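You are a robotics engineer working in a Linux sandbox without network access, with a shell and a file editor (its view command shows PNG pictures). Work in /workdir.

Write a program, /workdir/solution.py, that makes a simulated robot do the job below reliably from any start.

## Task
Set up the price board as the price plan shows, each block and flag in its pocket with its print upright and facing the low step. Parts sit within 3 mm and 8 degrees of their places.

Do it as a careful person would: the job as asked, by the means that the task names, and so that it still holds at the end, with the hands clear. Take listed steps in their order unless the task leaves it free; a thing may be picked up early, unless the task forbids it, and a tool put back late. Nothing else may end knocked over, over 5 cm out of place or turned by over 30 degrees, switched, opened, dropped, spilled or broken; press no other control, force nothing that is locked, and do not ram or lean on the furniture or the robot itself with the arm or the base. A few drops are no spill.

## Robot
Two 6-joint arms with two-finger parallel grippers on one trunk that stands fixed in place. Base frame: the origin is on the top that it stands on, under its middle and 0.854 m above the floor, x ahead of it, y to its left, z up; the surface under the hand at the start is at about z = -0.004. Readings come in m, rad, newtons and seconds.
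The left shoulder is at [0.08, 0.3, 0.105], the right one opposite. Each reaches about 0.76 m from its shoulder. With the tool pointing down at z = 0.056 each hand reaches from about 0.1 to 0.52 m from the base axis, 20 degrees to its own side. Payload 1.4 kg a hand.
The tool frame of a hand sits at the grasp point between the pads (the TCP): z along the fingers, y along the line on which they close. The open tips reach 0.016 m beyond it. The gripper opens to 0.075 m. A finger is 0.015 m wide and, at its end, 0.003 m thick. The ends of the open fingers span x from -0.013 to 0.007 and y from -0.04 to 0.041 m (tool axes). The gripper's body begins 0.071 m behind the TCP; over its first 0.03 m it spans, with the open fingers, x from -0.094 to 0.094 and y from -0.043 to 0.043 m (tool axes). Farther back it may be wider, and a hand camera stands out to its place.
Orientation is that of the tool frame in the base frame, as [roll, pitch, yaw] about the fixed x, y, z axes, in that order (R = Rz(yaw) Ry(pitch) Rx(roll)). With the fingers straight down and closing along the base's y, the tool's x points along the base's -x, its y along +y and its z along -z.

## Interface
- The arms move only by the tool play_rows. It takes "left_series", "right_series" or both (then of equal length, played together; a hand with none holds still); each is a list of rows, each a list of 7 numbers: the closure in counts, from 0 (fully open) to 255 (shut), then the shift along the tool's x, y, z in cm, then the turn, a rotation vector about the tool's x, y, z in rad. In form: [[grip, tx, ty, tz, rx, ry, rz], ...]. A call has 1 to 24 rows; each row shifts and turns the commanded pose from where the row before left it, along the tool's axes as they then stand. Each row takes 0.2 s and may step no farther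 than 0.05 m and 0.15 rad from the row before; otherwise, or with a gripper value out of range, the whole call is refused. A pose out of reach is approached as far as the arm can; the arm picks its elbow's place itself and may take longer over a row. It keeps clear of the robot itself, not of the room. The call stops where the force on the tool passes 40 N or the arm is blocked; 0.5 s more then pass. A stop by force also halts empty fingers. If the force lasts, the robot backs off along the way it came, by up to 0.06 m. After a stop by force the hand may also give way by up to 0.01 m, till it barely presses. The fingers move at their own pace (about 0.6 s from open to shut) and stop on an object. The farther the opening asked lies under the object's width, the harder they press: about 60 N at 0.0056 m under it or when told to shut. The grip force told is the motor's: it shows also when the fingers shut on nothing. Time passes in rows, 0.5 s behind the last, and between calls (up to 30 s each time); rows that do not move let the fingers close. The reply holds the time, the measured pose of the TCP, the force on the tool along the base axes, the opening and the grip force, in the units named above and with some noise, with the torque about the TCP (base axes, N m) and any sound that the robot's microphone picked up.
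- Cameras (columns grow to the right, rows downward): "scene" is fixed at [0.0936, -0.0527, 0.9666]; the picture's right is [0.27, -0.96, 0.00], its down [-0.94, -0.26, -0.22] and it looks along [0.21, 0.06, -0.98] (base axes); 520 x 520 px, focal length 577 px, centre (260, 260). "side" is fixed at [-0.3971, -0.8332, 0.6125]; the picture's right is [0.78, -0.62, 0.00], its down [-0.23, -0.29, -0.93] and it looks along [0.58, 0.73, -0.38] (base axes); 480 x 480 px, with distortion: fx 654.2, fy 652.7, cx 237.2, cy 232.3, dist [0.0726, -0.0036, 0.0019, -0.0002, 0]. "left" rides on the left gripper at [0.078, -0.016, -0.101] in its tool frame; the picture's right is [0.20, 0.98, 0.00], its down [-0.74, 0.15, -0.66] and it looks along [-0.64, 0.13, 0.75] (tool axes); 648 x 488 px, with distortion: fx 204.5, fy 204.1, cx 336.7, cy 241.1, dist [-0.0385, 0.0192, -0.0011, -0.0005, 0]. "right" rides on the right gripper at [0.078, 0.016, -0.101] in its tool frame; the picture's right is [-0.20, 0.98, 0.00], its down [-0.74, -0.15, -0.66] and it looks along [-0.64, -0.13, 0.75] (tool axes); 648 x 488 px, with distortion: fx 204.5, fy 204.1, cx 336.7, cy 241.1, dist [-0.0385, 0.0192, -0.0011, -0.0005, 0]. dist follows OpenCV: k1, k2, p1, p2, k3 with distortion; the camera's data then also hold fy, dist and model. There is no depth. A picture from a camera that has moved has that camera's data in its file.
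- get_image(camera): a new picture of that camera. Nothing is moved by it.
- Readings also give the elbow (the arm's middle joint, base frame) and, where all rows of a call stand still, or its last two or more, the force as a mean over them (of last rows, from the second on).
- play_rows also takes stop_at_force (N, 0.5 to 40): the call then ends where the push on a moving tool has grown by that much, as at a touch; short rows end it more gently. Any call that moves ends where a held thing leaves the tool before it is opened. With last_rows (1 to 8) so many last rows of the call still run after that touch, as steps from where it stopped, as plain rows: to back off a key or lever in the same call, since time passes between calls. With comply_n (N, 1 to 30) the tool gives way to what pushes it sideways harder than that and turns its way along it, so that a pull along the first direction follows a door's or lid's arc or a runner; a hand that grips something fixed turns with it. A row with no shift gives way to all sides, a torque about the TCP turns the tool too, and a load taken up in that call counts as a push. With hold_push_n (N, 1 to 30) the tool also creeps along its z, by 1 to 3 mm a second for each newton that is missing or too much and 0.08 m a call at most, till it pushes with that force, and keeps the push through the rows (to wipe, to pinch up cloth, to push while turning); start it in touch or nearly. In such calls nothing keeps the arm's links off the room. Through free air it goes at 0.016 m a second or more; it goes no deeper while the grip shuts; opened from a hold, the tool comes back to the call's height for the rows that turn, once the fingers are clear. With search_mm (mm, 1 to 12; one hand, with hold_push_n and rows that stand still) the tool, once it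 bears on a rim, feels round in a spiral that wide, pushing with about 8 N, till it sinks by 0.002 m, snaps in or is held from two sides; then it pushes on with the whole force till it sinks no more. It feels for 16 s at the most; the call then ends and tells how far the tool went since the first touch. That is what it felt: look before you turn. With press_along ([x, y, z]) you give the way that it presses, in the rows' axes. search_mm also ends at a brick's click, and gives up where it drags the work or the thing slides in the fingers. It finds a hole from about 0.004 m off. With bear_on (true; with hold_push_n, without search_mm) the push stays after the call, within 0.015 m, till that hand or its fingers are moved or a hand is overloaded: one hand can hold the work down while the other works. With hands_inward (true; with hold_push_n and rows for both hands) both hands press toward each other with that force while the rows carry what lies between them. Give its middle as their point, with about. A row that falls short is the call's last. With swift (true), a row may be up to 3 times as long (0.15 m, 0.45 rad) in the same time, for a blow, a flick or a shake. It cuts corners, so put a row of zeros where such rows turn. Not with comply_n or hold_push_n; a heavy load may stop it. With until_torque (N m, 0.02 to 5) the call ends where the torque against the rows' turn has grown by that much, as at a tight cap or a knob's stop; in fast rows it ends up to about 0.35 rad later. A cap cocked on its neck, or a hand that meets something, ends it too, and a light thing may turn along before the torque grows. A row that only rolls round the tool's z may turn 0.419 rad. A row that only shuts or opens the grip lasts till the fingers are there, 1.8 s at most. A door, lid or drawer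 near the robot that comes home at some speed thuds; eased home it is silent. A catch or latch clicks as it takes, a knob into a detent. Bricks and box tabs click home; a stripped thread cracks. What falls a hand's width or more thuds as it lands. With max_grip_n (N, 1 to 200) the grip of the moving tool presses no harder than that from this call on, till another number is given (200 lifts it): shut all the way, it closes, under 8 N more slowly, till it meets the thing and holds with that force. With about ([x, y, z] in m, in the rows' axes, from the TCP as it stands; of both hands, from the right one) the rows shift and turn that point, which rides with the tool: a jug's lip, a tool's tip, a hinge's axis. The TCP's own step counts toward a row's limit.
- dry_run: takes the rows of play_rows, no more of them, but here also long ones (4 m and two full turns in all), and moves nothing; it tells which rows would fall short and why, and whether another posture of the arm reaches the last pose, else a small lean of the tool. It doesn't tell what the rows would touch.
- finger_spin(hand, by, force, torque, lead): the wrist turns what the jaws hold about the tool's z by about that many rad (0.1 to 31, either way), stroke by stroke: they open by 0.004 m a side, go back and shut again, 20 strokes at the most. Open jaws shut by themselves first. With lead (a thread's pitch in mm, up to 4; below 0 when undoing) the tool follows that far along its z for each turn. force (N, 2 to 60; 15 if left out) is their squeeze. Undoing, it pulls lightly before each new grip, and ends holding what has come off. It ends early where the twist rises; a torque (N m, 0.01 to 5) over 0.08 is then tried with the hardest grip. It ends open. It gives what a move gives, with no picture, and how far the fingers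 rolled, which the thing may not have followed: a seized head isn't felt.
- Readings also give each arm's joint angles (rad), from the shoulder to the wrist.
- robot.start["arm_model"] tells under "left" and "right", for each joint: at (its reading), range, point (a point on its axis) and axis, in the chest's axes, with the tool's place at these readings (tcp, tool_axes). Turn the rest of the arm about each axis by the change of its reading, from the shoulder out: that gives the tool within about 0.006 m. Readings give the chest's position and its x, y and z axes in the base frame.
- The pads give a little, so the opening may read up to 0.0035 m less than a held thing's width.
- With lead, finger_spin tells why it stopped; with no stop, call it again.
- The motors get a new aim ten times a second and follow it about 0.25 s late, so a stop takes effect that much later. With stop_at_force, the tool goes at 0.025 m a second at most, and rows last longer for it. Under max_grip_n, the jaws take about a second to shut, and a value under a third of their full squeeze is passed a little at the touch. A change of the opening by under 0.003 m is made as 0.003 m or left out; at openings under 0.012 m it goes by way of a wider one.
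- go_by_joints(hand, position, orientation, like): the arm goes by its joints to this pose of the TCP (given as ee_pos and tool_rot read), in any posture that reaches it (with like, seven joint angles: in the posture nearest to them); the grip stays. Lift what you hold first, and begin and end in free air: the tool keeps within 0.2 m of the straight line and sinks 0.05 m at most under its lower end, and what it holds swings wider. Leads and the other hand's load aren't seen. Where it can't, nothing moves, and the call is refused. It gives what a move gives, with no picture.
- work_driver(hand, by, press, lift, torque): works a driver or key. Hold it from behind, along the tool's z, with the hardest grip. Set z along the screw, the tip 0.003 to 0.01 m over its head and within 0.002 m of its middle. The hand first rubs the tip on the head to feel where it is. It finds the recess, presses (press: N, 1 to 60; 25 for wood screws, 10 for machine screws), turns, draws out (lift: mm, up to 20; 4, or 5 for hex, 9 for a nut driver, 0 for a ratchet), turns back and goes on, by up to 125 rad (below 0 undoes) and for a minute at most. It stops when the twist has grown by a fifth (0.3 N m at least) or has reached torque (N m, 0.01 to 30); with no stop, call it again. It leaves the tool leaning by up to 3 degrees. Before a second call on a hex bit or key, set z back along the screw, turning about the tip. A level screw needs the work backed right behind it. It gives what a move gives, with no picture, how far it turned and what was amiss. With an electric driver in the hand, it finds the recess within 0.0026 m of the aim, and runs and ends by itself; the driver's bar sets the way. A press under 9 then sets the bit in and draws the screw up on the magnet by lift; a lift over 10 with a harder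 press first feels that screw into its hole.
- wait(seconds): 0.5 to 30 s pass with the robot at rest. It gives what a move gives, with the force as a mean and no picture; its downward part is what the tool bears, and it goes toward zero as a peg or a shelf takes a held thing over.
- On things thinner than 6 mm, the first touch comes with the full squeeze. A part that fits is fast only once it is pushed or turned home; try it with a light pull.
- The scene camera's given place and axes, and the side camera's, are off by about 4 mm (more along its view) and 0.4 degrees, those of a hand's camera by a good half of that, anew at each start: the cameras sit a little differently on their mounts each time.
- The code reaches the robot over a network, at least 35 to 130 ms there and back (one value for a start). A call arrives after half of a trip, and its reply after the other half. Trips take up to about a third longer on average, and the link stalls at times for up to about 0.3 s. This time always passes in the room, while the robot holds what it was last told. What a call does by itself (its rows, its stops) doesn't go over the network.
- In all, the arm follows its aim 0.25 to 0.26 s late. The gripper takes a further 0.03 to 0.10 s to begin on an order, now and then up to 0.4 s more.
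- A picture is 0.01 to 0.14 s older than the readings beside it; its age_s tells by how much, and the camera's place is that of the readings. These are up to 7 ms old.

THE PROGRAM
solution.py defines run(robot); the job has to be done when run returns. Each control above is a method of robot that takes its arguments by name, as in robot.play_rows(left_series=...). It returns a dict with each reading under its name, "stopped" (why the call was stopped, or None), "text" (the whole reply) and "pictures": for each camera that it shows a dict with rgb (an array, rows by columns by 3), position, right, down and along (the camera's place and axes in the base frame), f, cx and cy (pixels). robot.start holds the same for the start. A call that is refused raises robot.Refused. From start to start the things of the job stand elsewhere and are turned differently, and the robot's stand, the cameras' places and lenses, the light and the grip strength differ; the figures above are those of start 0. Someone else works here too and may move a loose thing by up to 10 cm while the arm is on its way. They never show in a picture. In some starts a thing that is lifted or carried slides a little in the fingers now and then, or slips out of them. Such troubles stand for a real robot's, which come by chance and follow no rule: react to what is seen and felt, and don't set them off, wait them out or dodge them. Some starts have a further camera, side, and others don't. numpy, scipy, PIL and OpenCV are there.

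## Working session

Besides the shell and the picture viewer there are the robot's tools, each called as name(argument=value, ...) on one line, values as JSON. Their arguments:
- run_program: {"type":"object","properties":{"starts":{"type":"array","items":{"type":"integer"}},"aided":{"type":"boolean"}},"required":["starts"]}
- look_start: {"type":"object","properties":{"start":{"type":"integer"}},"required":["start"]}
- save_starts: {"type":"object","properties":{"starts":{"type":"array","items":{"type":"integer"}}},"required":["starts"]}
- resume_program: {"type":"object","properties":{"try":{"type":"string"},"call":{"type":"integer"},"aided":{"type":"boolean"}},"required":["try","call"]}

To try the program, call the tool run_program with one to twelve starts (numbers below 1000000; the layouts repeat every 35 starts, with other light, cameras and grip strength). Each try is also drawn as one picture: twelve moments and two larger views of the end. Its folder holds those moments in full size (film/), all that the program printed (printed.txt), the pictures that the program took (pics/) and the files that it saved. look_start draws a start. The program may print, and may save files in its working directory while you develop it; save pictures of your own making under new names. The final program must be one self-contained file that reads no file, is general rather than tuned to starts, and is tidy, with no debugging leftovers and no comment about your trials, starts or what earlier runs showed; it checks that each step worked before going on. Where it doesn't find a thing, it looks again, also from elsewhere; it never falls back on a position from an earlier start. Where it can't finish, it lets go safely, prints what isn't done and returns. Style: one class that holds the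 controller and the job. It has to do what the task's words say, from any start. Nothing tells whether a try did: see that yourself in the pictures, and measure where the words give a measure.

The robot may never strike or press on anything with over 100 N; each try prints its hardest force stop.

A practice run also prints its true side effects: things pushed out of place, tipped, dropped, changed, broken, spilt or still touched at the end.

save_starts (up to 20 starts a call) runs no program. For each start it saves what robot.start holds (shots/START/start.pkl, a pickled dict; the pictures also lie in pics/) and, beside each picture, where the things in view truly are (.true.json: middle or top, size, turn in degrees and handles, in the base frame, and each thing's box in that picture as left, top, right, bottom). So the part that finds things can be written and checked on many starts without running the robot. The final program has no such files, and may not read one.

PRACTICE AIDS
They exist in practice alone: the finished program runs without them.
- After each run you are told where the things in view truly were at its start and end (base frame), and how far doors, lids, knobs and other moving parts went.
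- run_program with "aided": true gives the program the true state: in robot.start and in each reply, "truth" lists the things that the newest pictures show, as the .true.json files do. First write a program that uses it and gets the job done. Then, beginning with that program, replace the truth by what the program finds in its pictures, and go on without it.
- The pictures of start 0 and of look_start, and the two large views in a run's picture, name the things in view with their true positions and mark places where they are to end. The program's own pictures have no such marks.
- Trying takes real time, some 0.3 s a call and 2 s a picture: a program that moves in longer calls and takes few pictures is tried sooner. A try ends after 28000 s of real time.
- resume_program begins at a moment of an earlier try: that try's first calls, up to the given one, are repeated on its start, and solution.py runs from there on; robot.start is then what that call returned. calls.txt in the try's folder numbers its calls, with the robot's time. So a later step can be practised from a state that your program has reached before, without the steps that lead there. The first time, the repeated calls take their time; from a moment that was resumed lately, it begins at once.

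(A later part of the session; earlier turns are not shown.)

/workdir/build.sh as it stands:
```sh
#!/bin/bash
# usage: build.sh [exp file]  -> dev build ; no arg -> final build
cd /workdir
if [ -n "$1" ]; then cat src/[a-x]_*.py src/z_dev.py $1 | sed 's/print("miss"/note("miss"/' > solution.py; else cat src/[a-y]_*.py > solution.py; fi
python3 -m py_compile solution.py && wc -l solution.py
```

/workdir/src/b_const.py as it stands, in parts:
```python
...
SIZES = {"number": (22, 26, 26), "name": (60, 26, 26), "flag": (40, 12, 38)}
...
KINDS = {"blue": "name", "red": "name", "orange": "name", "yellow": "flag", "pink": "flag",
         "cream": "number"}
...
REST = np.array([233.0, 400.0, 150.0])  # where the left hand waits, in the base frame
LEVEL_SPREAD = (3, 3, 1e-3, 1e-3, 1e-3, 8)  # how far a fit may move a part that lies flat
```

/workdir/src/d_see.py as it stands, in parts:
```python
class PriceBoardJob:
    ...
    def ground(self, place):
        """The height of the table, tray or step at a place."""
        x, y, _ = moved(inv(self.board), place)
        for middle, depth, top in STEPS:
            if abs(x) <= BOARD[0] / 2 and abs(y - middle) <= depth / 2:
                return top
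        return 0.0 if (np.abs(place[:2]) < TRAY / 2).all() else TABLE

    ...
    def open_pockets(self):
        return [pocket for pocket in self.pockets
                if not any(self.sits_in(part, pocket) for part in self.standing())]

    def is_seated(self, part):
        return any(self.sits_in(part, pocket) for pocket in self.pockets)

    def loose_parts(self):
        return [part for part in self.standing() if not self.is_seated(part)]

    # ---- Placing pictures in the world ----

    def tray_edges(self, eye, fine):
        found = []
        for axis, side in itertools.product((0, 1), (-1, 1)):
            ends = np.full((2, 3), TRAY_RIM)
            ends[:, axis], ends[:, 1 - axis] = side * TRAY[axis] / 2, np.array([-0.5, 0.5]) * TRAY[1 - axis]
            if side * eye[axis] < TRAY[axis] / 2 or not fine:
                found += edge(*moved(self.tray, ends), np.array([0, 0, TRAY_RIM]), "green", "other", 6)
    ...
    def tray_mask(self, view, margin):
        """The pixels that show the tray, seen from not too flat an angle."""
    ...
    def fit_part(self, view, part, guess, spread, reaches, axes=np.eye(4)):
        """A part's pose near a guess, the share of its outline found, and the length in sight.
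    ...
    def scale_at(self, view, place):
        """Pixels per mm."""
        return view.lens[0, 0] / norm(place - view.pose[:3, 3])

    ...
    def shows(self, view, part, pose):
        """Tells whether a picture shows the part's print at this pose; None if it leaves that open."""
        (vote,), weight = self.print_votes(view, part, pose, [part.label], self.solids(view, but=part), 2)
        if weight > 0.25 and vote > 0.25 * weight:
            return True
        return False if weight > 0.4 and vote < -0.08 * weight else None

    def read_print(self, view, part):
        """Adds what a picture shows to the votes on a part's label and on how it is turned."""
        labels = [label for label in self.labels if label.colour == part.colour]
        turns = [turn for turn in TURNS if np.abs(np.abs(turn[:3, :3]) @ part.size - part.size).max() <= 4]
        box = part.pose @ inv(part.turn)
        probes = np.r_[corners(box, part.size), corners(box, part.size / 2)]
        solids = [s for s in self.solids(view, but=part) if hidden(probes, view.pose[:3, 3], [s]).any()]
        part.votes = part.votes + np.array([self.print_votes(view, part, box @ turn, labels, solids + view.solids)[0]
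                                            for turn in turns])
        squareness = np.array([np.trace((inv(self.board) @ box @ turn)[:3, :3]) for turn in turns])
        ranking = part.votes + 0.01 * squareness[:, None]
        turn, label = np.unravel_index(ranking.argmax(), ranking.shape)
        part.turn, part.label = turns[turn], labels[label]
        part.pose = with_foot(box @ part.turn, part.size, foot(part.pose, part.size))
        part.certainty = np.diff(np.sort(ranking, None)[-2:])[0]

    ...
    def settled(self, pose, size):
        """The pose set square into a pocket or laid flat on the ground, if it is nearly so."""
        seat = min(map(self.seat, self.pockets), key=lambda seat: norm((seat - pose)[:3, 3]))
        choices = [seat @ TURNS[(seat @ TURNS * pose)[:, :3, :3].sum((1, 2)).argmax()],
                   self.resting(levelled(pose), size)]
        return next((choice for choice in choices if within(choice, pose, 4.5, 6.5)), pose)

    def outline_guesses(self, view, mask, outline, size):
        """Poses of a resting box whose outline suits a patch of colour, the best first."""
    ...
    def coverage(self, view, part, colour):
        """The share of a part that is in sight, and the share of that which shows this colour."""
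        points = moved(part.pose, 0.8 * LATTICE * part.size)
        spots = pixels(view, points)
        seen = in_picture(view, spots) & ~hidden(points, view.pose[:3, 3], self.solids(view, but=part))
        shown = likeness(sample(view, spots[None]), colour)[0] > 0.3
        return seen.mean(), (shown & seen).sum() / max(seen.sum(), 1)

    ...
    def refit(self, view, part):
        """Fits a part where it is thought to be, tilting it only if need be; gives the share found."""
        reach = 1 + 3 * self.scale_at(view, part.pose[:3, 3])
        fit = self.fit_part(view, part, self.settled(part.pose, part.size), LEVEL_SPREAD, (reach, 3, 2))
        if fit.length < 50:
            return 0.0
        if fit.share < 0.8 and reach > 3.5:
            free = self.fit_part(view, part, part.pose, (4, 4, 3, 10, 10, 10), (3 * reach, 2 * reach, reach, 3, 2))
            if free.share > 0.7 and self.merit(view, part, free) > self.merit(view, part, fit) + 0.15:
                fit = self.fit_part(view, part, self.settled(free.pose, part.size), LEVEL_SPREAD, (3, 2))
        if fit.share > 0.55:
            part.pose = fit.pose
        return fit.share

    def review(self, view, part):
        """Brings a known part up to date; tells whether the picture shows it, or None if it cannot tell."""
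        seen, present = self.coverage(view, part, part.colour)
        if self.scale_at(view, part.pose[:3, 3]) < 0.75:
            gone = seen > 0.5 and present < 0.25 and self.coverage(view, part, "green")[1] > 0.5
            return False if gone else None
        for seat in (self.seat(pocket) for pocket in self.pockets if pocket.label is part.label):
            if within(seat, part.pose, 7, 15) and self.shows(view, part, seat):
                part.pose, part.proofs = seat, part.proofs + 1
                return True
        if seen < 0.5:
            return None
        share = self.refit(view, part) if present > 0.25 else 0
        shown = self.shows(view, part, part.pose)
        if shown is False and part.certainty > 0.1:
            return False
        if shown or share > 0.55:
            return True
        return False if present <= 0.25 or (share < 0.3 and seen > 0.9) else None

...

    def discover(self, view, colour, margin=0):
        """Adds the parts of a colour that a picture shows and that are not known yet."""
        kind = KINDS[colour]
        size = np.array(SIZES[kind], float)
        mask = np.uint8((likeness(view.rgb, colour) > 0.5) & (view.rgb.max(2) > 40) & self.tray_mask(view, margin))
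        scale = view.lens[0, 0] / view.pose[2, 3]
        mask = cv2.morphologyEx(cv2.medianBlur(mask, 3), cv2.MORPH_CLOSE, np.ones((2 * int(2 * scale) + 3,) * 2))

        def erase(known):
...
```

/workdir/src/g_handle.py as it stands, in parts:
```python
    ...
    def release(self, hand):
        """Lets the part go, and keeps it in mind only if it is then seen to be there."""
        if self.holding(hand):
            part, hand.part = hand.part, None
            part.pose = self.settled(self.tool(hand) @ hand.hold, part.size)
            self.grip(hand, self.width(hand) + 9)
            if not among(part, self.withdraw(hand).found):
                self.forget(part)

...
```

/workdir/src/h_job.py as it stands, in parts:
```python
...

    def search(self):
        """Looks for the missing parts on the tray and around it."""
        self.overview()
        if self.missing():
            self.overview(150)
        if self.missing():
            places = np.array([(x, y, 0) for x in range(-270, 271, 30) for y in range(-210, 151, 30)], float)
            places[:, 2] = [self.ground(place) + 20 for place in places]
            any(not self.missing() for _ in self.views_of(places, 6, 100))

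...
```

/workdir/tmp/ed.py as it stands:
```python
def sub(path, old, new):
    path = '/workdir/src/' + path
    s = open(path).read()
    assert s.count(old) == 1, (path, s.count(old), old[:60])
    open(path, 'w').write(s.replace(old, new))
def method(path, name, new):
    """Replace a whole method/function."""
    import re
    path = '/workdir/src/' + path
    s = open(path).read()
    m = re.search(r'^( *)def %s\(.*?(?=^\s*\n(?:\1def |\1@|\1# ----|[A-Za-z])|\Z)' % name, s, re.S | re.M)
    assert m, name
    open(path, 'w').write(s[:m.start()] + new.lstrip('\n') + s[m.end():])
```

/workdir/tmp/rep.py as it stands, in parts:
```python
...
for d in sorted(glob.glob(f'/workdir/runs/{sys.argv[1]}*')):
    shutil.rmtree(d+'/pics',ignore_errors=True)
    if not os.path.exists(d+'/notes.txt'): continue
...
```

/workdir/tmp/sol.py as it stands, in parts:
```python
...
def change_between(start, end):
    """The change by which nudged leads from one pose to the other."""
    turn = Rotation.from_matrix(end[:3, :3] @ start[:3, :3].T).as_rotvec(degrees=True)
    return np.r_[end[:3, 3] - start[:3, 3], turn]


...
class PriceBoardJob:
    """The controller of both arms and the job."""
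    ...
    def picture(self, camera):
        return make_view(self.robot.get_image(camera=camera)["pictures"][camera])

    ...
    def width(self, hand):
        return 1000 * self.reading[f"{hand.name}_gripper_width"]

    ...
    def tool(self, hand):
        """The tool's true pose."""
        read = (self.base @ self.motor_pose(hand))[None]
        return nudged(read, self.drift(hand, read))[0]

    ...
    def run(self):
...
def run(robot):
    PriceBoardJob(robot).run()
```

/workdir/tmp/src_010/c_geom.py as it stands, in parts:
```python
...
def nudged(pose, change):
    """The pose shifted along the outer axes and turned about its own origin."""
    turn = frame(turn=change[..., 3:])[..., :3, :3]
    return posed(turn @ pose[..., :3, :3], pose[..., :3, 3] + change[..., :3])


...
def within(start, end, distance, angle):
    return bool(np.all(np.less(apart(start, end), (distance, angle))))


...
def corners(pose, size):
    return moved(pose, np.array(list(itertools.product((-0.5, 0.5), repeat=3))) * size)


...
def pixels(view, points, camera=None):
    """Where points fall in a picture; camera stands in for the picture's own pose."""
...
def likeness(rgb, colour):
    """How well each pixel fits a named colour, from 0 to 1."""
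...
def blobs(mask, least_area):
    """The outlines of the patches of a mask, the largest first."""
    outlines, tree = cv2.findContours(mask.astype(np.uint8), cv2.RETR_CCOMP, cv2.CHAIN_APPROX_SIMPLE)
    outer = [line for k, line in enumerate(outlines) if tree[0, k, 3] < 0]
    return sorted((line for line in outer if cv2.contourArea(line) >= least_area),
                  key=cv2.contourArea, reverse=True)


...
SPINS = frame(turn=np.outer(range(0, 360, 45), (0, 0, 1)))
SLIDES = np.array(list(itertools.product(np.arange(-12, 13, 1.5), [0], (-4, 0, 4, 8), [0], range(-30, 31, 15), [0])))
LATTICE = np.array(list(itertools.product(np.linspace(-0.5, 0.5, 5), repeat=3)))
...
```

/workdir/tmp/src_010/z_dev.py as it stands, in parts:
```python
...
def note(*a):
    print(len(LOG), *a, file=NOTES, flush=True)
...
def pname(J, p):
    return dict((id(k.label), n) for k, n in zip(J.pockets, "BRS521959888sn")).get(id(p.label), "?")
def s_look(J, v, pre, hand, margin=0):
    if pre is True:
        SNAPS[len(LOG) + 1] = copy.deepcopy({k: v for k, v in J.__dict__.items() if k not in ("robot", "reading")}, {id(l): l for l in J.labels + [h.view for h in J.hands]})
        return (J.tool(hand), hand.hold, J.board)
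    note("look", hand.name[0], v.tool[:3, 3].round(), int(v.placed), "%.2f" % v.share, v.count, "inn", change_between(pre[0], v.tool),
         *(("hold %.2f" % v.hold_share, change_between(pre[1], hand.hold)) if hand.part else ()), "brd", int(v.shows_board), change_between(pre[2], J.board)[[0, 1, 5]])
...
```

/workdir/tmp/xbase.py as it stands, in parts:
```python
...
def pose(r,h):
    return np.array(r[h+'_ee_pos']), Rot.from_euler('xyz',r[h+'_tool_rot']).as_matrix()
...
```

View /workdir/tmp/m0.png

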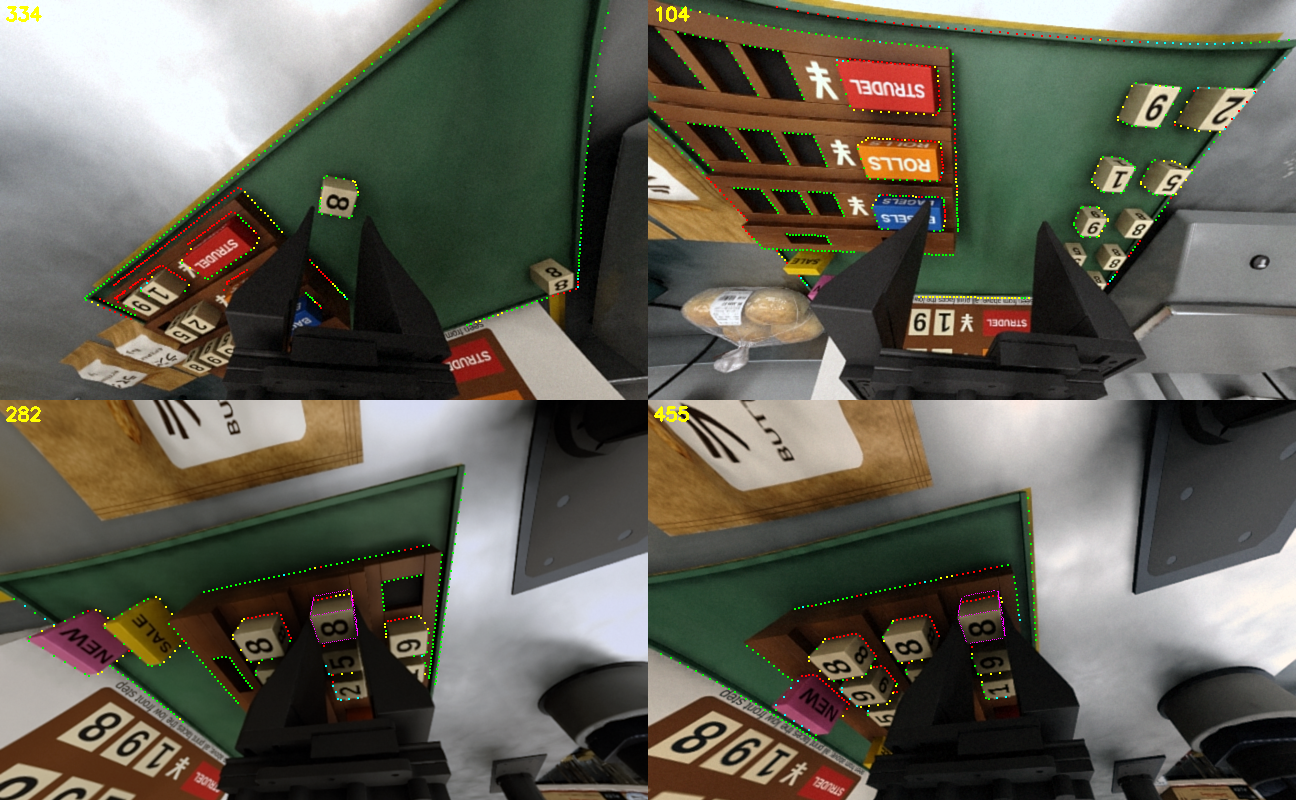

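```bash
cd /workdir/tmp && python3 - <<'E'
from ed import *
sub('d_see.py','''            if within(seat, part.pose, 7, 15) and self.shows(view, part, seat):
                part.pose, part.proofs = seat, part.proofs + 1
                return True
''','''            shown = within(seat, part.pose, 7, 15) and self.shows(view, part, seat)
            if shown:
                part.pose, part.proofs = seat, part.proofs + 1
            if shown or (shown is None and part.proofs and present > 0.25):
                return shown
''')
sub('g_handle.py','''            part.pose = self.settled(self.tool(hand) @ hand.hold, part.size)
''','''            part.pose, part.proofs = self.settled(self.tool(hand) @ hand.hold, part.size), 0
''')
method('d_see.py','discover','''
    def recognise(self, view, colour, guesses):
        """The part of this colour that lies at one of the guessed poses or leans near it, or None."""
        kind = KINDS[colour]
        blank = Record(kind=kind, colour=colour, size=np.array(SIZES[kind], float), turn=np.eye(4), votes=0,
                       label=None, certainty=0, proofs=0, examined=False)
        scale = self.scale_at(view, guesses[0][:3, 3])
        fits = [self.fit_part(view, blank, guess, LEVEL_SPREAD, (5 * scale + 1, 3, 2)) for guess in guesses]
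        fits.sort(key=lambda fit: -fit.share)
        if fits[0].share < 0.85 and scale > 0.9 and self.missing(colour):
            fits += [self.fit_part(view, blank, pose, FREE_SPREAD, (7 * scale, 4 * scale, 3, 2))
                     for fit in fits[:4] for pose in nudged(fit.pose, LEANS)]
            fits.sort(key=lambda fit: -fit.share)
        best, least = None, 0.0
        for fit in fits[:8]:
            part = Record(pose=self.settled(fit.pose, blank.size), **vars(blank))
            leans = part.pose is fit.pose
            if fit.share > (0.65 if self.ground(fit.pose[:3, 3]) >= 0 else 0.85) and fit.length > 50 \\
                    and self.coverage(view, part, colour)[1] > 0.45:
                self.read_print(view, part)
                part.share = merit = fit.share + part.votes.max() - 0.15 * leans
                if merit > max(least, 0.65):
                    best, least = part, merit
        return best

    def discover(self, view, colour, margin=0):
        """Adds the parts of a colour that a picture shows and that are not known yet."""
        mask = np.uint8((likeness(view.rgb, colour) > 0.5) & (view.rgb.max(2) > 40) & self.tray_mask(view, margin))
        scale = view.lens[0, 0] / view.pose[2, 3]
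        mask = cv2.morphologyEx(cv2.medianBlur(mask, 3), cv2.MORPH_CLOSE, np.ones((2 * int(2 * scale) + 3,) * 2))

        def erase(known):
            hull = cv2.convexHull(pixels(view, corners(known.pose, known.size + 4)).astype(np.float32))
            cv2.fillConvexPoly(mask, hull.round().astype(np.int32), 0)

        for known in self.parts:
            erase(known)
        waiting = blobs(mask, 200 * scale ** 2)
        while waiting:
            outline = waiting.pop(0)
            guesses = self.outline_guesses(view, mask, outline, SIZES[KINDS[colour]])[:6]
            for seat in (self.seat(pocket) for pocket in self.open_pockets() if pocket.kind == KINDS[colour]):
                if cv2.pointPolygonTest(cv2.convexHull(outline), pixels(view, seat[:3, 3]).tolist(), True) > -3:
                    guesses.append(seat)
            part = guesses and self.recognise(view, colour, guesses)
            if part:
                self.refit(view, part)
                self.parts.append(part)
                erase(part)
                waiting = blobs(mask, 200 * scale ** 2)
''')
method('h_job.py','missing','''
    def missing(self, colour=None):
        """How many of the plan's tiles, or of those of one colour, have no known part."""
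        return sum(max(0, sum(pocket.label is label for pocket in self.pockets)
                       - sum(part.label is label for part in self.parts))
                   for label in self.labels if colour in (None, label.colour))
''')
sub('b_const.py','''  # how far a fit may move a part that lies flat
''','''  # how far a fit may move a part that lies flat
FREE_SPREAD = (5, 5, 5, 12, 12, 12)  # and one that leans
''')
sub('d_see.py','part.pose, (4, 4, 3, 10, 10, 10),','part.pose, FREE_SPREAD,')
sub('c_geom.py','''SLIDES = ''','''LEANS = np.array([(0, 0, 3, *(angle * spin[:3, 0])) for angle in (18, 40) for spin in SPINS])
SLIDES = ''')
E
python3 t_all.py 010_start33:375,377,380,383,387,394,396,399,402,405; python3 v.py 010_start33:383,387,402,405; cat t_scene.py
```

```text
010_start33 375 True -9 +9[ 158. -134.   22.    1.   52.   -0.]
010_start33 377 True -9 +9[ 158. -134.   22.    0.   52.   -0.]
010_start33 380 True -9
010_start33 383 True -9 ~5[ 2. -2. -0. -7. -0. -1.]
010_start33 387 True -9 ~5[ 1. -1. -0. -7. -0.  1.] +9[ 160. -131.   25.    0.   52.    0.]
010_start33 394 True -9 ~S[ 3.  2. -0. -0.  0.  0.] +9[ 159. -132.   24.    0.   53.   -0.]
010_start33 396 True -9 +9[ 159. -133.   23.    0.   53.   -0.]
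010_start33 399 True -9
010_start33 402 True -9
010_start33 405 True -9 +5[ 161. -131.   25.    1.   49.   -1.]
010_start33 [0.61 0.61 0.64 0.66] [ 1.26 -2.84] 1.54 s/look
010_start33 383 True 0.66 622 [-0.25 -0.36  0.48  0.32  0.11  0.25] 
010_start33 387 True 0.64 638 [ 1.27 -0.73 -1.33  0.31 -0.28 -0.01] 
010_start33 402 True 0.74 601 [-0.81  0.51 -0.26  0.01  0.14 -0.05] 
010_start33 405 True 0.61 625 [ 1.4  -0.11 -1.98  1.67  0.62  0.65] 
from lib import *
for i in map(int,sys.argv[1:]) if len(sys.argv)>1 else range(40):
    t0=time.time(); st=geo.load(i); J=PriceBoardJob(Record(start=st)); v=make_view(st['pictures']['scene'])
    ok=J.find_tray(v),J.find_board(v),J.read_plan(v)
    s=''
    if all(ok):
        for c in KINDS: J.discover(v,c)
        names={id(p.label):n for p,n in zip(J.pockets,'BRS521959888sn')}
        P=sorted(J.parts,key=lambda p:(round(p.pose[0,3]/40),p.pose[1,3]))
        s=''.join(names[id(p.label)] for p in P)+' maxrot %.1f minshare %.2f cert %.3f'%(max(apart(J.board,p.pose)[1] for p in P),min(p.share for p in P),min(p.certainty for p in P))
        s+=''.join(' '+names[id(p.label)]+'!' for p in P if apart(J.board,p.pose)[1]>10)
    print(i,''.join('ny'[int(o)] for o in ok),change_between(np.eye(4),J.board)[[0,1,5]],len(J.labels),s,'%.1fs'%(time.time()-t0))
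```

View /workdir/tmp/m0.png

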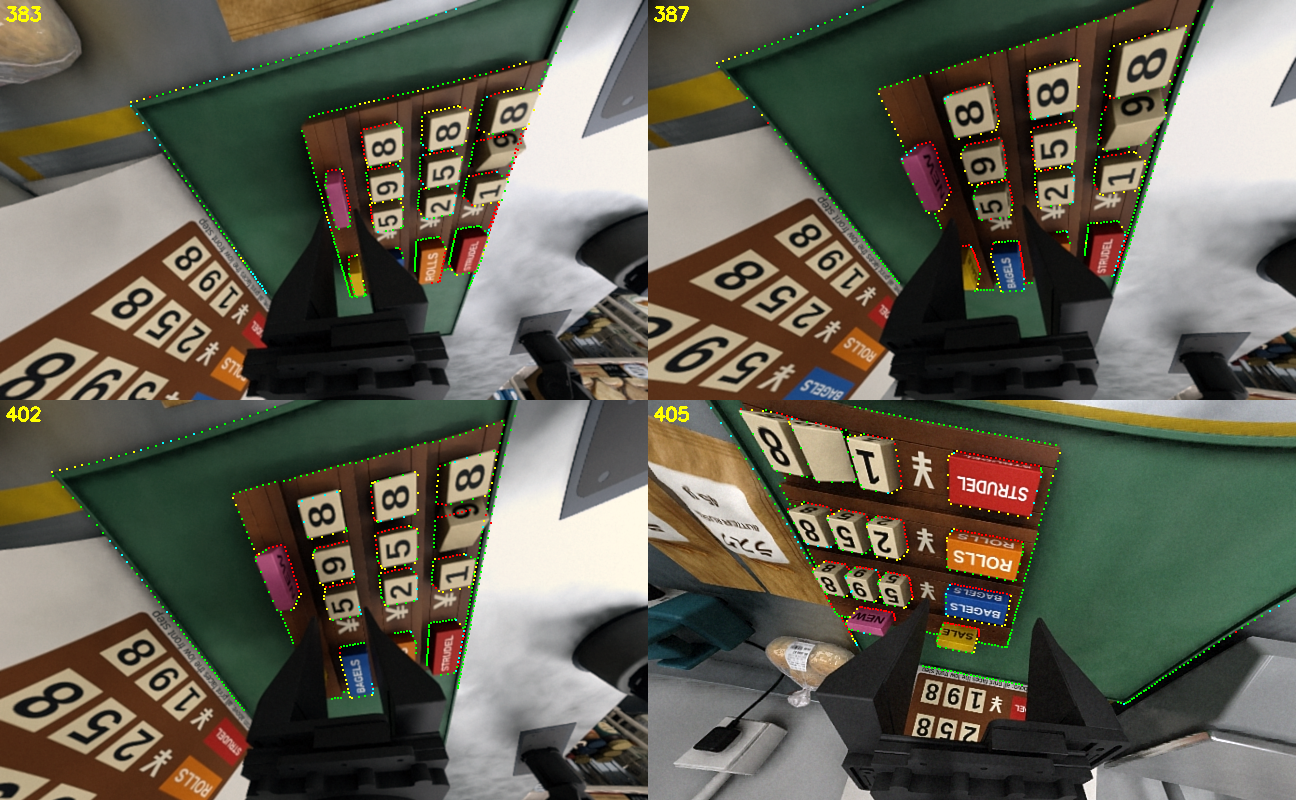

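```bash
cd /workdir/tmp && python3 - <<'E'
from ed import *
sub('d_see.py','''        ranking = part.votes + 0.01 * squareness[:, None]
''','''        wanted = np.array([self.lack(label, but=part) > 0 for label in labels])
        ranking = part.votes + 0.01 * squareness[:, None] + 0.02 * wanted
''')
method('h_job.py','missing','')
sub('d_see.py','''    # ---- Placing pictures''','''    def lack(self, label, but=None):
        """How many more parts with this label the plan asks for than are known."""
        known = sum(part.label is label for part in self.parts if part is not but)
        return max(0, sum(pocket.label is label for pocket in self.pockets) - known)

    def missing(self, colour=None):
        return sum(self.lack(label) for label in self.labels if colour in (None, label.colour))

    # ---- Placing pictures''')
sub('h_job.py','\n\n\n    def search','\n\n    def search')
E
(python3 t_scene.py $(seq 0 19) > a.txt & sleep 2; python3 t_scene.py $(seq 20 39) > b.txt; wait); cat a.txt b.txt
```

```text
0 yyy [105.67 -65.7   -0.  ] 10 258889195BSRsn maxrot 0.7 minshare 0.93 cert 0.034 3.6s
1 yyy [104.9  -66.86  -0.04] 10 258889195BSRsn maxrot 0.8 minshare 0.99 cert 0.039 3.9s
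2 yyy [104.76 -68.    -0.05] 10 258889195BSsn maxrot 0.8 minshare 0.86 cert 0.001 3.9s
3 yyy [105.29 -66.17  -0.09] 10 258889195BSsn maxrot 0.8 minshare 0.99 cert 0.038 3.8s
4 yyn [105.   -64.76   0.15] 0  0.3s
5 yyy [104.72 -65.77  -0.21] 10 258889195BSRsn maxrot 1.7 minshare 0.99 cert 0.043 3.7s
6 yyy [105.03 -65.92  -0.07] 10 258889195BSRsn maxrot 1.0 minshare 1.00 cert 0.044 3.8s
7 yyy [106.82 -66.53  -0.09] 10 258889195BSs maxrot 1.4 minshare 0.96 cert 0.046 3.2s
8 yyn [106.1  -65.68  -0.18] 0  0.4s
9 yyy [105.64 -67.86  -0.08] 10 258889195BSsn maxrot 1.2 minshare 0.97 cert 0.047 3.6s
10 yyy [105.18 -66.24   0.03] 10 258889195BSRsn maxrot 0.5 minshare 0.99 cert 0.046 4.1s
11 yyy [105.09 -65.77  -0.1 ] 10 258889195BSRsn maxrot 1.0 minshare 0.76 cert 0.025 2.8s
12 yyy [106.69 -65.74   0.11] 10 258889195BSRsn maxrot 1.1 minshare 0.94 cert 0.037 3.4s
13 yyy [106.62 -65.55  -0.03] 10 258889195BSRsn maxrot 0.3 minshare 0.88 cert 0.032 3.1s
14 yyy [104.88 -67.9   -0.06] 10 258889195BSRsn maxrot 1.0 minshare 1.01 cert 0.038 3.9s
15 yyy [104.67 -66.16  -0.11] 10 258889195BSsn maxrot 0.7 minshare 1.01 cert 0.043 3.6s
16 yyy [107.09 -65.91   0.04] 10 258889195BSRs maxrot 1.0 minshare 0.90 cert 0.040 3.0s
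17 yyy [104.56 -65.44   0.06] 10 258889195BSRsn maxrot 0.8 minshare 0.87 cert 0.031 3.3s
18 yyy [104.27 -64.2   -0.  ] 10 258889195BSRsn maxrot 1.0 minshare 1.01 cert 0.053 3.3s
19 yyy [105.23 -67.92  -0.12] 10 258889195BSRsn maxrot 0.7 minshare 1.00 cert 0.040 3.7s
20 yyy [106.77 -66.42  -0.01] 10 258889195BSsn maxrot 0.9 minshare 0.96 cert 0.042 3.2s
21 yyy [107.37 -66.31  -0.05] 10 258889195BSRsn maxrot 1.0 minshare 0.97 cert 0.039 3.3s
22 yyn [105.7  -66.39  -0.06] 0  0.4s
23 yyy [105.2  -66.23   0.03] 10 258889195BSRsn maxrot 1.3 minshare 0.96 cert 0.039 3.4s
24 yyy [105.17 -67.08  -0.01] 10 258889195BSRsn maxrot 1.6 minshare 0.72 cert 0.034 3.4s
25 yyy [104.91 -64.43  -0.16] 10 258889195BSsn maxrot 0.8 minshare 0.96 cert 0.044 3.7s
26 yyy [107.27 -66.09  -0.02] 10 258889195BSRsn maxrot 1.1 minshare 0.97 cert 0.038 3.3s
27 yyy [106.82 -66.38  -0.05] 10 258889195BSRsn maxrot 1.3 minshare 0.87 cert 0.038 3.4s
28 yyy [105.92 -67.95  -0.06] 10 258889195BSRsn maxrot 0.9 minshare 0.93 cert 0.039 3.8s
29 yyy [106.84 -66.24  -0.04] 10 258889195BSsn maxrot 1.1 minshare 1.00 cert 0.041 3.2s
30 yyy [104.45 -64.5    0.06] 10 258889195BSRsn maxrot 1.0 minshare 0.83 cert 0.052 3.3s
31 yyy [105.   -66.32   0.01] 10 258889195BSsn maxrot 0.6 minshare 1.01 cert 0.031 3.9s
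32 yyy [107.47 -65.94  -0.05] 10 258889195BSRsn maxrot 0.9 minshare 0.87 cert 0.036 3.2s
33 yyy [106.83 -65.67  -0.1 ] 10 258889195BSRs maxrot 1.0 minshare 0.85 cert 0.036 3.0s
34 yyy [105.94 -66.48  -0.01] 10 258889195BSRsn maxrot 1.3 minshare 0.93 cert 0.041 3.1s
35 yyy [105.2  -67.06  -0.06] 10 258889195BSRsn maxrot 1.4 minshare 0.97 cert 0.041 3.6s
36 yyy [105.19 -64.24  -0.06] 10 258889195BSRsn maxrot 1.7 minshare 0.79 cert 0.040 3.5s
37 yyy [104.17 -68.36  -0.04] 10 258889195BSRsn maxrot 1.4 minshare 0.85 cert 0.040 3.9s
38 yyy [104.46 -67.65   0.02] 10 258889195BSRsn maxrot 1.2 minshare 0.98 cert 0.043 3.8s
39 yyy [105.11 -67.35  -0.07] 10 258889195BSRsn maxrot 0.9 minshare 0.88 cert 0.040 3.7s
```

```bash
cd /workdir && cat > exp/drop.py <<'E'
def main(robot):
    J = PriceBoardJob(robot)
    rng = np.random.default_rng(int(abs(robot.start["pictures"]["scene"]["position"][0]) * 1e6))
    st = Record(left=None, part=None, count=0)
    old = J.play
    def play(hand, aims, pace=30):
        if hand.part is not st.part:
            st.part = hand.part
            st.left = int(rng.integers(3, 24)) if hand.part and st.count < 7 and rng.random() < 0.35 else None
        if st.left is None:
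            return old(hand, aims, pace)
        path = []
        for last, aim in zip([hand.aim, *aims], aims):
            change = change_between(last, aim)
            count = int(max(norm(change[:3]) / pace, norm(change[3:]) / 8)) + 1
            path += [nudged(last, change * k / count) for k in range(1, count + 1)]
        if len(path) < st.left:
            st.left -= len(path)
            return old(hand, aims, pace)
        old(hand, path[:st.left], 50)
        note("DROP", pname(J, hand.part), (J.tool(hand) @ hand.hold)[:3, 3].round())
        hand.opening = J.width(hand) + 6
        old(hand, [hand.aim] * 2)
        hand.opening = 0
        old(hand, [hand.aim] * 2)
        st.left, st.count = None, st.count + 1
        return False
    J.play = play
    J.run()
    note("OPEN", len(J.open_pockets()), "parts", len(J.parts))
    J.picture("scene")
E
./build.sh exp/drop.py; df -h /workdir | tail -1; du -sh runs
```

```text
1612 solution.py
/dev/vda        252G  3.1G   79G   4% /
956M	runs
```

run_program(starts=[1,24,25,33], aided=true)

```text
start 1: the program crashed; ended at 705 s after 493 calls; force stops 0; side effects: none; picture: runs/011_start1/film.png
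truly, at the start (base frame, m): strudel name block middle [0.483, -0.017, 0.018], turned -92.0 degrees; number block middle [0.318, 0.147, 0.018], turned -92.0 degrees; number block middle [0.377, 0.146, 0.018], turned -92.0 degrees; number block middle [0.497, 0.198, 0.018], turned -92.0 degrees; rolls name block middle [0.48, -0.112, 0.018], turned -92.0 degrees; number block middle [0.261, 0.205, 0.018], turned -92.0 degrees; number block middle [0.32, 0.203, 0.018], turned -92.0 degrees; number block middle [0.438, 0.2, 0.018], turned -92.0 degrees; bagels name block middle [0.486, 0.078, 0.018], turned -92.0 degrees; number block middle [0.436, 0.144, 0.018], turned -92.0 degrees; number block middle [0.259, 0.149, 0.018], turned -92.0 degrees; number block middle [0.379, 0.202, 0.018], turned -92.0 degrees; sale flag middle [0.446, -0.211, 0.024], turned -92.0 degrees; new flag middle [0.506, -0.213, 0.024], turned -92.0 degrees; shop scale tare button middle [0.404, 0.345, 0.059], slid to -0.0 (shut 0.0, open 0.002); rusk pouch middle [0.349, -0.329, 0.005], turned -94.0 degrees
truly, at the end (base frame, m): strudel name block middle [0.254, -0.051, 0.028], turned -92.0 degrees; number block middle [0.252, -0.133, 0.028], turned -91.0 degrees; number block middle [0.347, -0.169, 0.044], turned -92.0 degrees; number block middle [0.25, -0.199, 0.028], turned -92.0 degrees; rolls name block middle [0.302, -0.051, 0.036], turned -91.0 degrees; number block middle [0.299, -0.135, 0.036], turned -92.0 degrees; number block middle [0.299, -0.168, 0.036], turned -92.0 degrees; number block middle [0.297, -0.199, 0.036], turned -92.0 degrees; bagels name block middle [0.349, -0.053, 0.044], turned -92.0 degrees; number block middle [0.347, -0.137, 0.044], turned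 -92.0 degrees; number block middle [0.251, -0.166, 0.028], turned -92.0 degrees; number block middle [0.346, -0.201, 0.044], turned -92.0 degrees; sale flag middle [0.39, -0.07, 0.054], turned -92.0 degrees; new flag middle [0.387, -0.17, 0.054], turned -92.0 degrees; rusk pouch middle [0.346, -0.444, 0.006], turned -89.0 degrees; rusk pouch middle [0.349, -0.329, 0.005], turned -94.0 degrees
truly, parts that move: shop scale tare button slides from 0 (shut) to 2 (open) mm: -0 at the start, -0 to -0 on the way, -0 at the end
Traceback (most recent call last):
  File "solution.py", line 1581, in run
    pickle.dump((robot.start, LOG, SNAPS), open("log.pkl", "wb"))
    ~~~~~~~~~~~^^^^^^^^^^^^^^^^^^^^^^^^^^^^^^^^^^^^^^^^^^^^^^^^^^
AttributeError: Can't get local object 'main.<locals>.play'

start 24: the program crashed; ended at 847 s after 564 calls; force stops 0; side effects: none; picture: runs/011_start24/film.png
truly, at the start (base frame, m): strudel name block middle [0.468, -0.105, 0.022], turned -102.0 degrees; number block middle [0.335, 0.085, 0.022], turned -102.0 degrees; number block middle [0.393, 0.074, 0.022], turned -102.0 degrees; number block middle [0.519, 0.105, 0.022], turned -102.0 degrees; rolls name block middle [0.449, -0.198, 0.022], turned -102.0 degrees; number block middle [0.288, 0.152, 0.022], turned -102.0 degrees; number block middle [0.346, 0.14, 0.022], turned -102.0 degrees; number block middle [0.462, 0.117, 0.022], turned -102.0 degrees; bagels name block middle [0.487, -0.012, 0.022], turned -102.0 degrees; number block middle [0.45, 0.062, 0.022], turned -102.0 degrees; number block middle [0.277, 0.097, 0.022], turned -102.0 degrees; number block middle [0.404, 0.129, 0.022], turned -102.0 degrees; sale flag middle [0.398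, -0.29, 0.028], turned -102.0 degrees; new flag middle [0.457, -0.302, 0.028], turned -102.0 degrees; shop scale tare button middle [0.454, 0.265, 0.063], slid to -0.0 (shut 0.0, open 0.002); price board middle [0.286, -0.175, 0.03], turned -102.0 degrees
truly, at the end (base frame, m): strudel name block middle [0.236, -0.098, 0.032], turned -102.0 degrees; number block middle [0.221, -0.181, 0.032], turned -102.0 degrees; number block middle [0.308, -0.231, 0.048], turned -101.0 degrees; number block middle [0.207, -0.242, 0.032], turned -101.0 degrees; rolls name block middle [0.284, -0.108, 0.04], turned -102.0 degrees; number block middle [0.267, -0.19, 0.04], turned -101.0 degrees; number block middle [0.26, -0.22, 0.04], turned -102.0 degrees; number block middle [0.254, -0.252, 0.04], turned -102.0 degrees; bagels name block middle [0.331, -0.118, 0.048], turned -102.0 degrees; number block middle [0.314, -0.2, 0.048], turned -102.0 degrees; number block middle [0.214, -0.211, 0.032], turned -101.0 degrees; number block middle [0.301, -0.261, 0.048], turned -102.0 degrees; sale flag middle [0.367, -0.141, 0.058], turned -101.0 degrees; new flag middle [0.346, -0.239, 0.058], turned -102.0 degrees; rusk pouch middle [0.283, -0.389, 0.009], turned -104.0 degrees; rusk pouch middle [0.26, -0.501, 0.01], turned -99.0 degrees
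truly, parts that move: shop scale tare button slides from 0 (shut) to 2 (open) mm: -0 at the start, -0 to -0 on the way, -0 at the end
Traceback (most recent call last):
  File "solution.py", line 1581, in run
    pickle.dump((robot.start, LOG, SNAPS), open("log.pkl", "wb"))
    ~~~~~~~~~~~^^^^^^^^^^^^^^^^^^^^^^^^^^^^^^^^^^^^^^^^^^^^^^^^^^
AttributeError: Can't get local object 'main.<locals>.play'

start 25: the program crashed; ended at 808 s after 543 calls; force stops 0; side effects: none; picture: runs/011_start25/film.png
truly, at the start (base frame, m): strudel name block middle [0.44, 0.08, 0.018], turned -76.0 degrees; number block middle [0.238, 0.196, 0.018], turned -76.0 degrees; number block middle [0.295, 0.209, 0.018], turned -76.0 degrees; number block middle [0.397, 0.292, 0.018], turned -76.0 degrees; rolls name block middle [0.462, -0.012, 0.018], turned -76.0 degrees; number block middle [0.167, 0.236, 0.018], turned -76.0 degrees; number block middle [0.225, 0.25, 0.018], turned -76.0 degrees; number block middle [0.339, 0.278, 0.018], turned -76.0 degrees; bagels name block middle [0.417, 0.172, 0.018], turned -76.0 degrees; number block middle [0.352, 0.223, 0.018], turned -76.0 degrees; number block middle [0.18, 0.182, 0.018], turned -76.0 degrees; number block middle [0.282, 0.264, 0.018], turned -76.0 degrees; sale flag middle [0.454, -0.117, 0.024], turned -76.0 degrees; new flag middle [0.513, -0.103, 0.024], turned -76.0 degrees; rusk pouch middle [0.392, -0.256, 0.005], turned -78.0 degrees; rusk pouch middle [0.419, -0.367, 0.005], turned -73.0 degrees
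truly, at the end (base frame, m): strudel name block middle [0.228, -0.011, 0.028], turned -76.0 degrees; number block middle [0.247, -0.093, 0.028], turned -76.0 degrees; number block middle [0.348, -0.101, 0.044], turned -77.0 degrees; number block middle [0.262, -0.156, 0.028], turned -76.0 degrees; rolls name block middle [0.274, 0.0, 0.036], turned -77.0 degrees; number block middle [0.294, -0.081, 0.036], turned -76.0 degrees; number block middle [0.301, -0.113, 0.036], turned -77.0 degrees; number block middle [0.309, -0.144, 0.036], turned -76.0 degrees; bagels name block middle [0.32, 0.011, 0.044], turned -76.0 degrees; number block middle [0.34, -0.071, 0.044], turned -77.0 degrees; number block middle [0.255, -0.124, 0.028], turned -76.0 degrees; number block middle [0.356, -0.133, 0.044], turned -77.0 degrees; sale flag middle [0.364, 0.004, 0.054], turned -77.0 degrees; new flag middle [0.387, -0.092, 0.054], turned -76.0 degrees; shop scale tare button middle [0.269, 0.409, 0.058], slid to -0.0 (shut 0.0, open 0.002); rusk pouch middle [0.419, -0.367, 0.005], turned -73.0 degrees
truly, parts that move: shop scale tare button slides from 0 (shut) to 2 (open) mm: -0 at the start, -0 to -0 on the way, -0 at the end
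Traceback (most recent call last):
  File "solution.py", line 1581, in run
    pickle.dump((robot.start, LOG, SNAPS), open("log.pkl", "wb"))
    ~~~~~~~~~~~^^^^^^^^^^^^^^^^^^^^^^^^^^^^^^^^^^^^^^^^^^^^^^^^^^
AttributeError: Can't get local object 'main.<locals>.play'

start 33: the program crashed; ended at 686 s after 483 calls; force stops 0; side effects: none; picture: runs/011_start33/film.png
truly, at the start (base frame, m): strudel name block middle [0.455, -0.123, 0.023], turned -101.0 degrees; number block middle [0.321, 0.068, 0.023], turned -101.0 degrees; number block middle [0.379, 0.056, 0.023], turned -101.0 degrees; number block middle [0.505, 0.087, 0.023], turned -101.0 degrees; rolls name block middle [0.436, -0.216, 0.023], turned -101.0 degrees; number block middle [0.274, 0.134, 0.023], turned -101.0 degrees; number block middle [0.332, 0.123, 0.023], turned -101.0 degrees; number block middle [0.448, 0.099, 0.023], turned -101.0 degrees; bagels name block middle [0.473, -0.03, 0.023], turned -101.0 degrees; number block middle [0.436, 0.044, 0.023], turned -101.0 degrees; number block middle [0.263, 0.079, 0.023], turned -101.0 degrees; number block middle [0.39, 0.111, 0.023], turned -101.0 degrees; sale flag middle [0.384, -0.307, 0.029], turned -101.0 degrees; new flag middle [0.443, -0.319, 0.029], turned -101.0 degrees; shop scale tare button middle [0.439, 0.248, 0.063], slid to -0.0 (shut 0.0, open 0.002); price board middle [0.273, -0.193, 0.031], turned -101.0 degrees
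truly, at the end (base frame, m): strudel name block middle [0.223, -0.115, 0.033], turned -102.0 degrees; number block middle [0.207, -0.197, 0.033], turned -101.0 degrees; number block middle [0.295, -0.248, 0.049], turned -101.0 degrees; number block middle [0.194, -0.26, 0.033], turned -102.0 degrees; rolls name block middle [0.27, -0.126, 0.041], turned -101.0 degrees; number block middle [0.253, -0.208, 0.041], turned -101.0 degrees; number block middle [0.248, -0.239, 0.041], turned -101.0 degrees; number block middle [0.241, -0.271, 0.041], turned -101.0 degrees; bagels name block middle [0.318, -0.135, 0.049], turned -101.0 degrees; number block middle [0.301, -0.217, 0.049], turned -102.0 degrees; number block middle [0.201, -0.23, 0.033], turned -101.0 degrees; number block middle [0.288, -0.279, 0.049], turned -102.0 degrees; sale flag middle [0.353, -0.159, 0.059], turned -101.0 degrees; new flag middle [0.334, -0.256, 0.059], turned -101.0 degrees; rusk pouch middle [0.269, -0.407, 0.01], turned -103.0 degrees; rusk pouch middle [0.246, -0.519, 0.01], turned -98.0 degrees
truly, parts that move: shop scale tare button slides from 0 (shut) to 2 (open) mm: -0 at the start, -0 to -0 on the way, -0 at the end
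Traceback (most recent call last):
  File "solution.py", line 1581, in run
    pickle.dump((robot.start, LOG, SNAPS), open("log.pkl", "wb"))
    ~~~~~~~~~~~^^^^^^^^^^^^^^^^^^^^^^^^^^^^^^^^^^^^^^^^^^^^^^^^^^
AttributeError: Can't get local object 'main.<locals>.play'
```

```bash
cd /workdir && sed -i 's/if k not in ("robot", "reading")}/if k not in ("robot", "reading") and not callable(v)}/' src/z_dev.py && sed -i "s#    shutil.rmtree(d+'/pics',ignore_errors=True)#    if os.path.exists(d+'/log.pkl') and '011_' not in d: shutil.rmtree(d+'/pics',ignore_errors=True)#" tmp/rep.py && rm runs/011*/log.pkl; python3 tmp/rep.py 011
```

```text
011_start1 PT10 | 17:B Lv10 28 DROP B [39. -35. 52.] forget30 B UNSEATED30[2.2, 1.0, 28.1, -0.5, 0.4, -0.4] 30 SEARCH 30 OVERVIEW NEW33 B [39,-35,39,0,0,0] | 35:R Rv5 45 DROP R [39. -83. 53.] forget49 R UNSEATED49[2.2, 1.8, 31.8, -0.8, -0.4, 0.7] 49 SEARCH 49 OVERVIEW NEW52 R [38,-82,31,0,0,0] | 54:S Rv15 m-1 ok | 80:5 Lu0 dn 91 DROP 5 [-61. -105. 20.] | 99:5 Ru0 m-1 ok | 119:2 Lu0 dn 126 DROP 2 [-193. -128. 59.] forget128 2 NEW130 2 [-194,-127,13,0,0,-8] | 132:2 Lv0 dn 139 DROP 2 [-60. -104. 51.] forget141 2 NEW143 2 [-63,-104,13,0,0,-26] | 146:2 Ru0 m-1 ok | 169:1 Lv10 m-1 ok | 189:9 Lu0 dn 196 DROP 9 [-80. -95. 48.] forget198 9 NEW200 9 [-80,-100,13,0,0,44] | 203:9 Rv0 m5 m-1 ok | 230:5 Lv0 dn 238 DROP 5 [-179. -82. 48.] forget240 5 NEW242 5 [-180,-81,13,0,0,11] | 244:5 Lu0 dn | 260:5 Rv0 m-1 ok | 283:9 Lu0 dn | 299:9 Rv0 m-1 ok | 323:8 Lv0 dn | 340:8 Rv0 m-1 ok | 367:8 Lu5 dn | 383:8 Rv0 m-1 ok | 406:8 Lu5 dn | 421:8 Rv0 m-1 ok | 441:s Rv5 m-0 ok | 463:n Rv0 m-1 ok 479 INSPECT 492 OPEN 0 parts 14 493 END real 950 cpu 63 

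011_start24 PT10 | 16:B Lv20 dn | 31:B Rv0 m-2 ok | 54:R Rv0 m-1 ok | 76:S Rv0 m-1 ok | 98:5 Lv0 dn | 114:5 Ru0 121 DROP 5 [106. -36. 83.] forget123 5 NEW125 5 [106,-36,47,0,0,-7] UNSEATED125[-193.1, -10.8, -26.0, 0.0, 0.0, -45.8] | 127:5 Rv0 m-1 ok | 147:2 Lu0 dn 156 DROP 2 [-139. -119. 59.] forget158 2 NEW160 2 [-139,-101,13,86,-30,-30] 160 EXAMINE | 170:2 Lv90 dn 177 DROP 2 [-132. -101. 58.] forget179 2 NEW181 2 [-122,-115,13,86,-32,-32] 181 EXAMINE | 194:2 Lw90 dn | 210:2 Lv90 dn | 226:2 Rv50 dn | 245:1 Ru15 252 DROP 1 [-33. -99. 79.] forget254 1 NEW256 1 [-30,-113,13,0,0,13] UNSEATED256[-286.6, 62.4, -10.0, -0.0, 0.0, -0.7] | 258:1 Rv5 m-1 ok | 280:9 Lu0 dn 290 DROP 9 [-81. -35. 40.] forget292 9 292 SEARCH 292 OVERVIEW NEW294 9 [-77,-36,13,0,0,63] | 296:9 Rv0 m-1 ok | 317:5 Lv0 dn | 333:5 Ru0 m-1 ok | 353:9 Rv5 362 DROP 9 [156. -132. 47.] forget365 9 UNSEATED365[-1.9, -0.0, 39.0, -0.2, 1.1, -0.0] 365 SEARCH 365 OVERVIEW NEW367 9 [154,-132,31,0,0,-1] | 369:9 Rv15 NOPICK | 374:8 Lv0 dn 384 DROP 8 [-141. -76. 48.] forget386 8 NEW388 8 [-143,-77,13,0,0,41] | 391:8 Rv5 m-1 ok | 411:8 Lu5 dn | 427:8 Rv0 m-0 ok | 453:8 Lu15 dn | 468:8 Ru0 m4 m-1 ok | 495:s Rv0 m-2 ok | 518:n Rv0 m-2 ok | 537:2 Rv0 m-1 ok 554 INSPECT 563 OPEN 0 parts 14 564 END real 1189 cpu 113 

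011_start25 PT10 +R | 16:B Lv5 m-2 ok | 39:R Rv5 54 DROP R [39. -80. 38.] <58 hold 0.95 1.4 8.8 0.2> m-0 ok | 65:S Lv5 m-1 ok | 84:5 Lu5 m-1 ok | 106:2 Lu0 112 DROP 2 [-217. -129. 28.] forget114 2 NEW116 2 [-211,-131,13,0,0,3] UNSEATED116[-339.9, -48.7, -18.0, 0.0, 0.0, 0.6] 117 BLOCKED left [-210.8 -132.1 26. ] 119 BLOCKED left [-212.3 -130.8 26. ] 121 BLOCKED left [-210.8 -132.1 26. ] 123 BLOCKED left [-212.3 -130.8 26. ] | 126:2 Lu0 dn | 143:2 Ru0 m2 ok | 168:1 Lu0 175 DROP 1 [72. -120. 79.] forget177 1 UNSEATED179[-283.5, 58.7, -10.0, 0.0, 0.0, 0.7] 179 SEARCH 179 OVERVIEW 181 OVERVIEW NEW182 1 [142,-213,7,0,0,-86] | 184:1 Rv0 <192 hold 1.00 -0.8 3.3 -1.8> m1 ok | 207:9 Lu0 dn 217 DROP 9 [-61. -104. 34.] forget219 9 219 SEARCH 219 OVERVIEW NEW221 9 [-55,-105,13,0,0,50] | 223:9 Rv0 m1 ok | 250:5 Lv10 257 DROP 5 [-138. -74. 77.] forget259 5 NEW261 5 [-138,-74,13,0,0,-8] UNSEATED261[-371.9, 10.9, -18.0, 0.0, -0.0, 1.8] | 263:5 Lv0 dn | 279:5 Rv0 287 DROP 5 [23. -94. 76.] forget289 5 NEW291 5 [-8,-118,11,14,89,-14] UNSEATED291[-215.6, -25.0, -18.0, -0.0, 0.0, 44.8] 291 EXAMINE forget293 5 NEW293 5 [21,-105,34,48,81,60] 293 EXAMINE | 305:5 Lu45 forget308 5 NOPICK 308 SEARCH 308 OVERVIEW NEW310 5 [16,-102,37,1,90,-1] 310 EXAMINE | 318:5 Lu15 dn 329 DROP 5 [-61. -104. 45.] forget331 5 331 SEARCH 331 OVERVIEW NEW334 5 [-63,-105,13,0,0,60] 335 BLOCKED left [-161.5 -128.9 26. ] | 338:9 Lu5 <350 hold 0.31 0.0 0.0 0.0> <353 hold 0.31 0.0 0.0 0.0> m0 ok | 358:8 Lv0 dn | 374:8 Rv0 m1 ok | 398:8 Lu5 dn | 414:8 Ru0 m0 ok | 434:8 Lu0 dn | 450:8 Rv0 m-0 ok | 473:s Rv0 m0 ok | 493:n Rv5 m0 ok | 513:5 Rv5 <524 view 1 0.53 444> <527 view 1 0.51 413> <530 view 1 0.44 367> m2 <533 view 1 0.51 500> ok 533 INSPECT 542 OPEN 0 parts 14 543 END real 1125 cpu 107 

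011_start33 PT10 | 15:B Rv10 25 DROP B [-92. 104. 56.] forget27 B NEW29 B [-92,97,13,90,6,6] UNSEATED29[-134.7, 132.8, -26.0, 0.0, -0.0, -0.0] 29 EXAMINE | 33:B Ru10 40 DROP B [-88. 96. 70.] forget42 B NEW44 B [-77,83,13,0,0,11] UNSEATED44[-132.2, 129.5, -26.0, 0.0, 0.0, 8.4] | 46:B Rv20 59 DROP B [40. -34. 62.] forget61 B UNSEATED61[-1.9, -5.0, 22.9, 7.5, 6.9, -0.3] 61 SEARCH 61 OVERVIEW NEW63 B [40,-33,39,0,0,1] | 65:R Rv0 m-1 ok | 84:S Rv0 91 DROP S [24. -27. 85.] forget93 S forget95 B UNSEATED95[-38.7, 228.6, -10.0, 0.0, 0.0, -0.2] 95 SEARCH 95 OVERVIEW NEW97 S [39,-26,39,0,0,-2] 97 OVERVIEW forget104 S NEW108 S [17,-31,64,-2,-90,-2] 110 EXAMINE forget113 S 113 SEARCH 113 OVERVIEW NEW115 S [37,-28,47,0,0,-2] 115 OVERVIEW | 130:S Ru0 136 DROP S [34. -31. 74.] NEW140 B [40,-34,39,0,0,0] <140 hold 1.00 5.5 11.2 -1.6> m-0 ok | 151:5 Rv15 162 DROP 5 [124. -34. 53.] <165 hold 0.91 2.8 11.6 -0.7> m7 m1 ok | 178:2 Rv10 m1 ok | 196:1 Ru0 m-1 ok | 214:9 Rv5 224 DROP 9 [-27. -21. 84.] forget226 9 NEW228 9 [-35,-20,13,8,31,2] UNSEATED228[-314.8, 22.4, -26.0, -0.0, 0.0, -0.1] | 230:9 Rv25 forget232 9 NOPICK 232 SEARCH 232 OVERVIEW NEW234 9 [-29,-20,13,0,0,5] | 236:9 Ru0 m-0 ok | 257:5 Rv15 m-0 ok | 276:9 Rv5 m-1 ok | 301:8 Lv0 dn | 318:8 Rv0 forget320 8 NEW320 8 [-92,-36,13,0,0,43] forget320 8 NOPICK | 322:8 Rv0 forget324 8 NEW324 8 [-94,-23,13,0,0,41] forget324 8 NOPICK | 326:8 Ru0 m-0 ok | 346:8 Lu5 dn | 362:8 Rv0 m0 ok | 385:8 Lu10 dn | 402:8 Rv0 m-0 ok | 425:s Rv0 m-1 ok | 447:n Rv0 m0 <470 view 1 0.53 537> ok 470 INSPECT 482 OPEN 0 parts 14 483 END real 987 cpu 86 
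```

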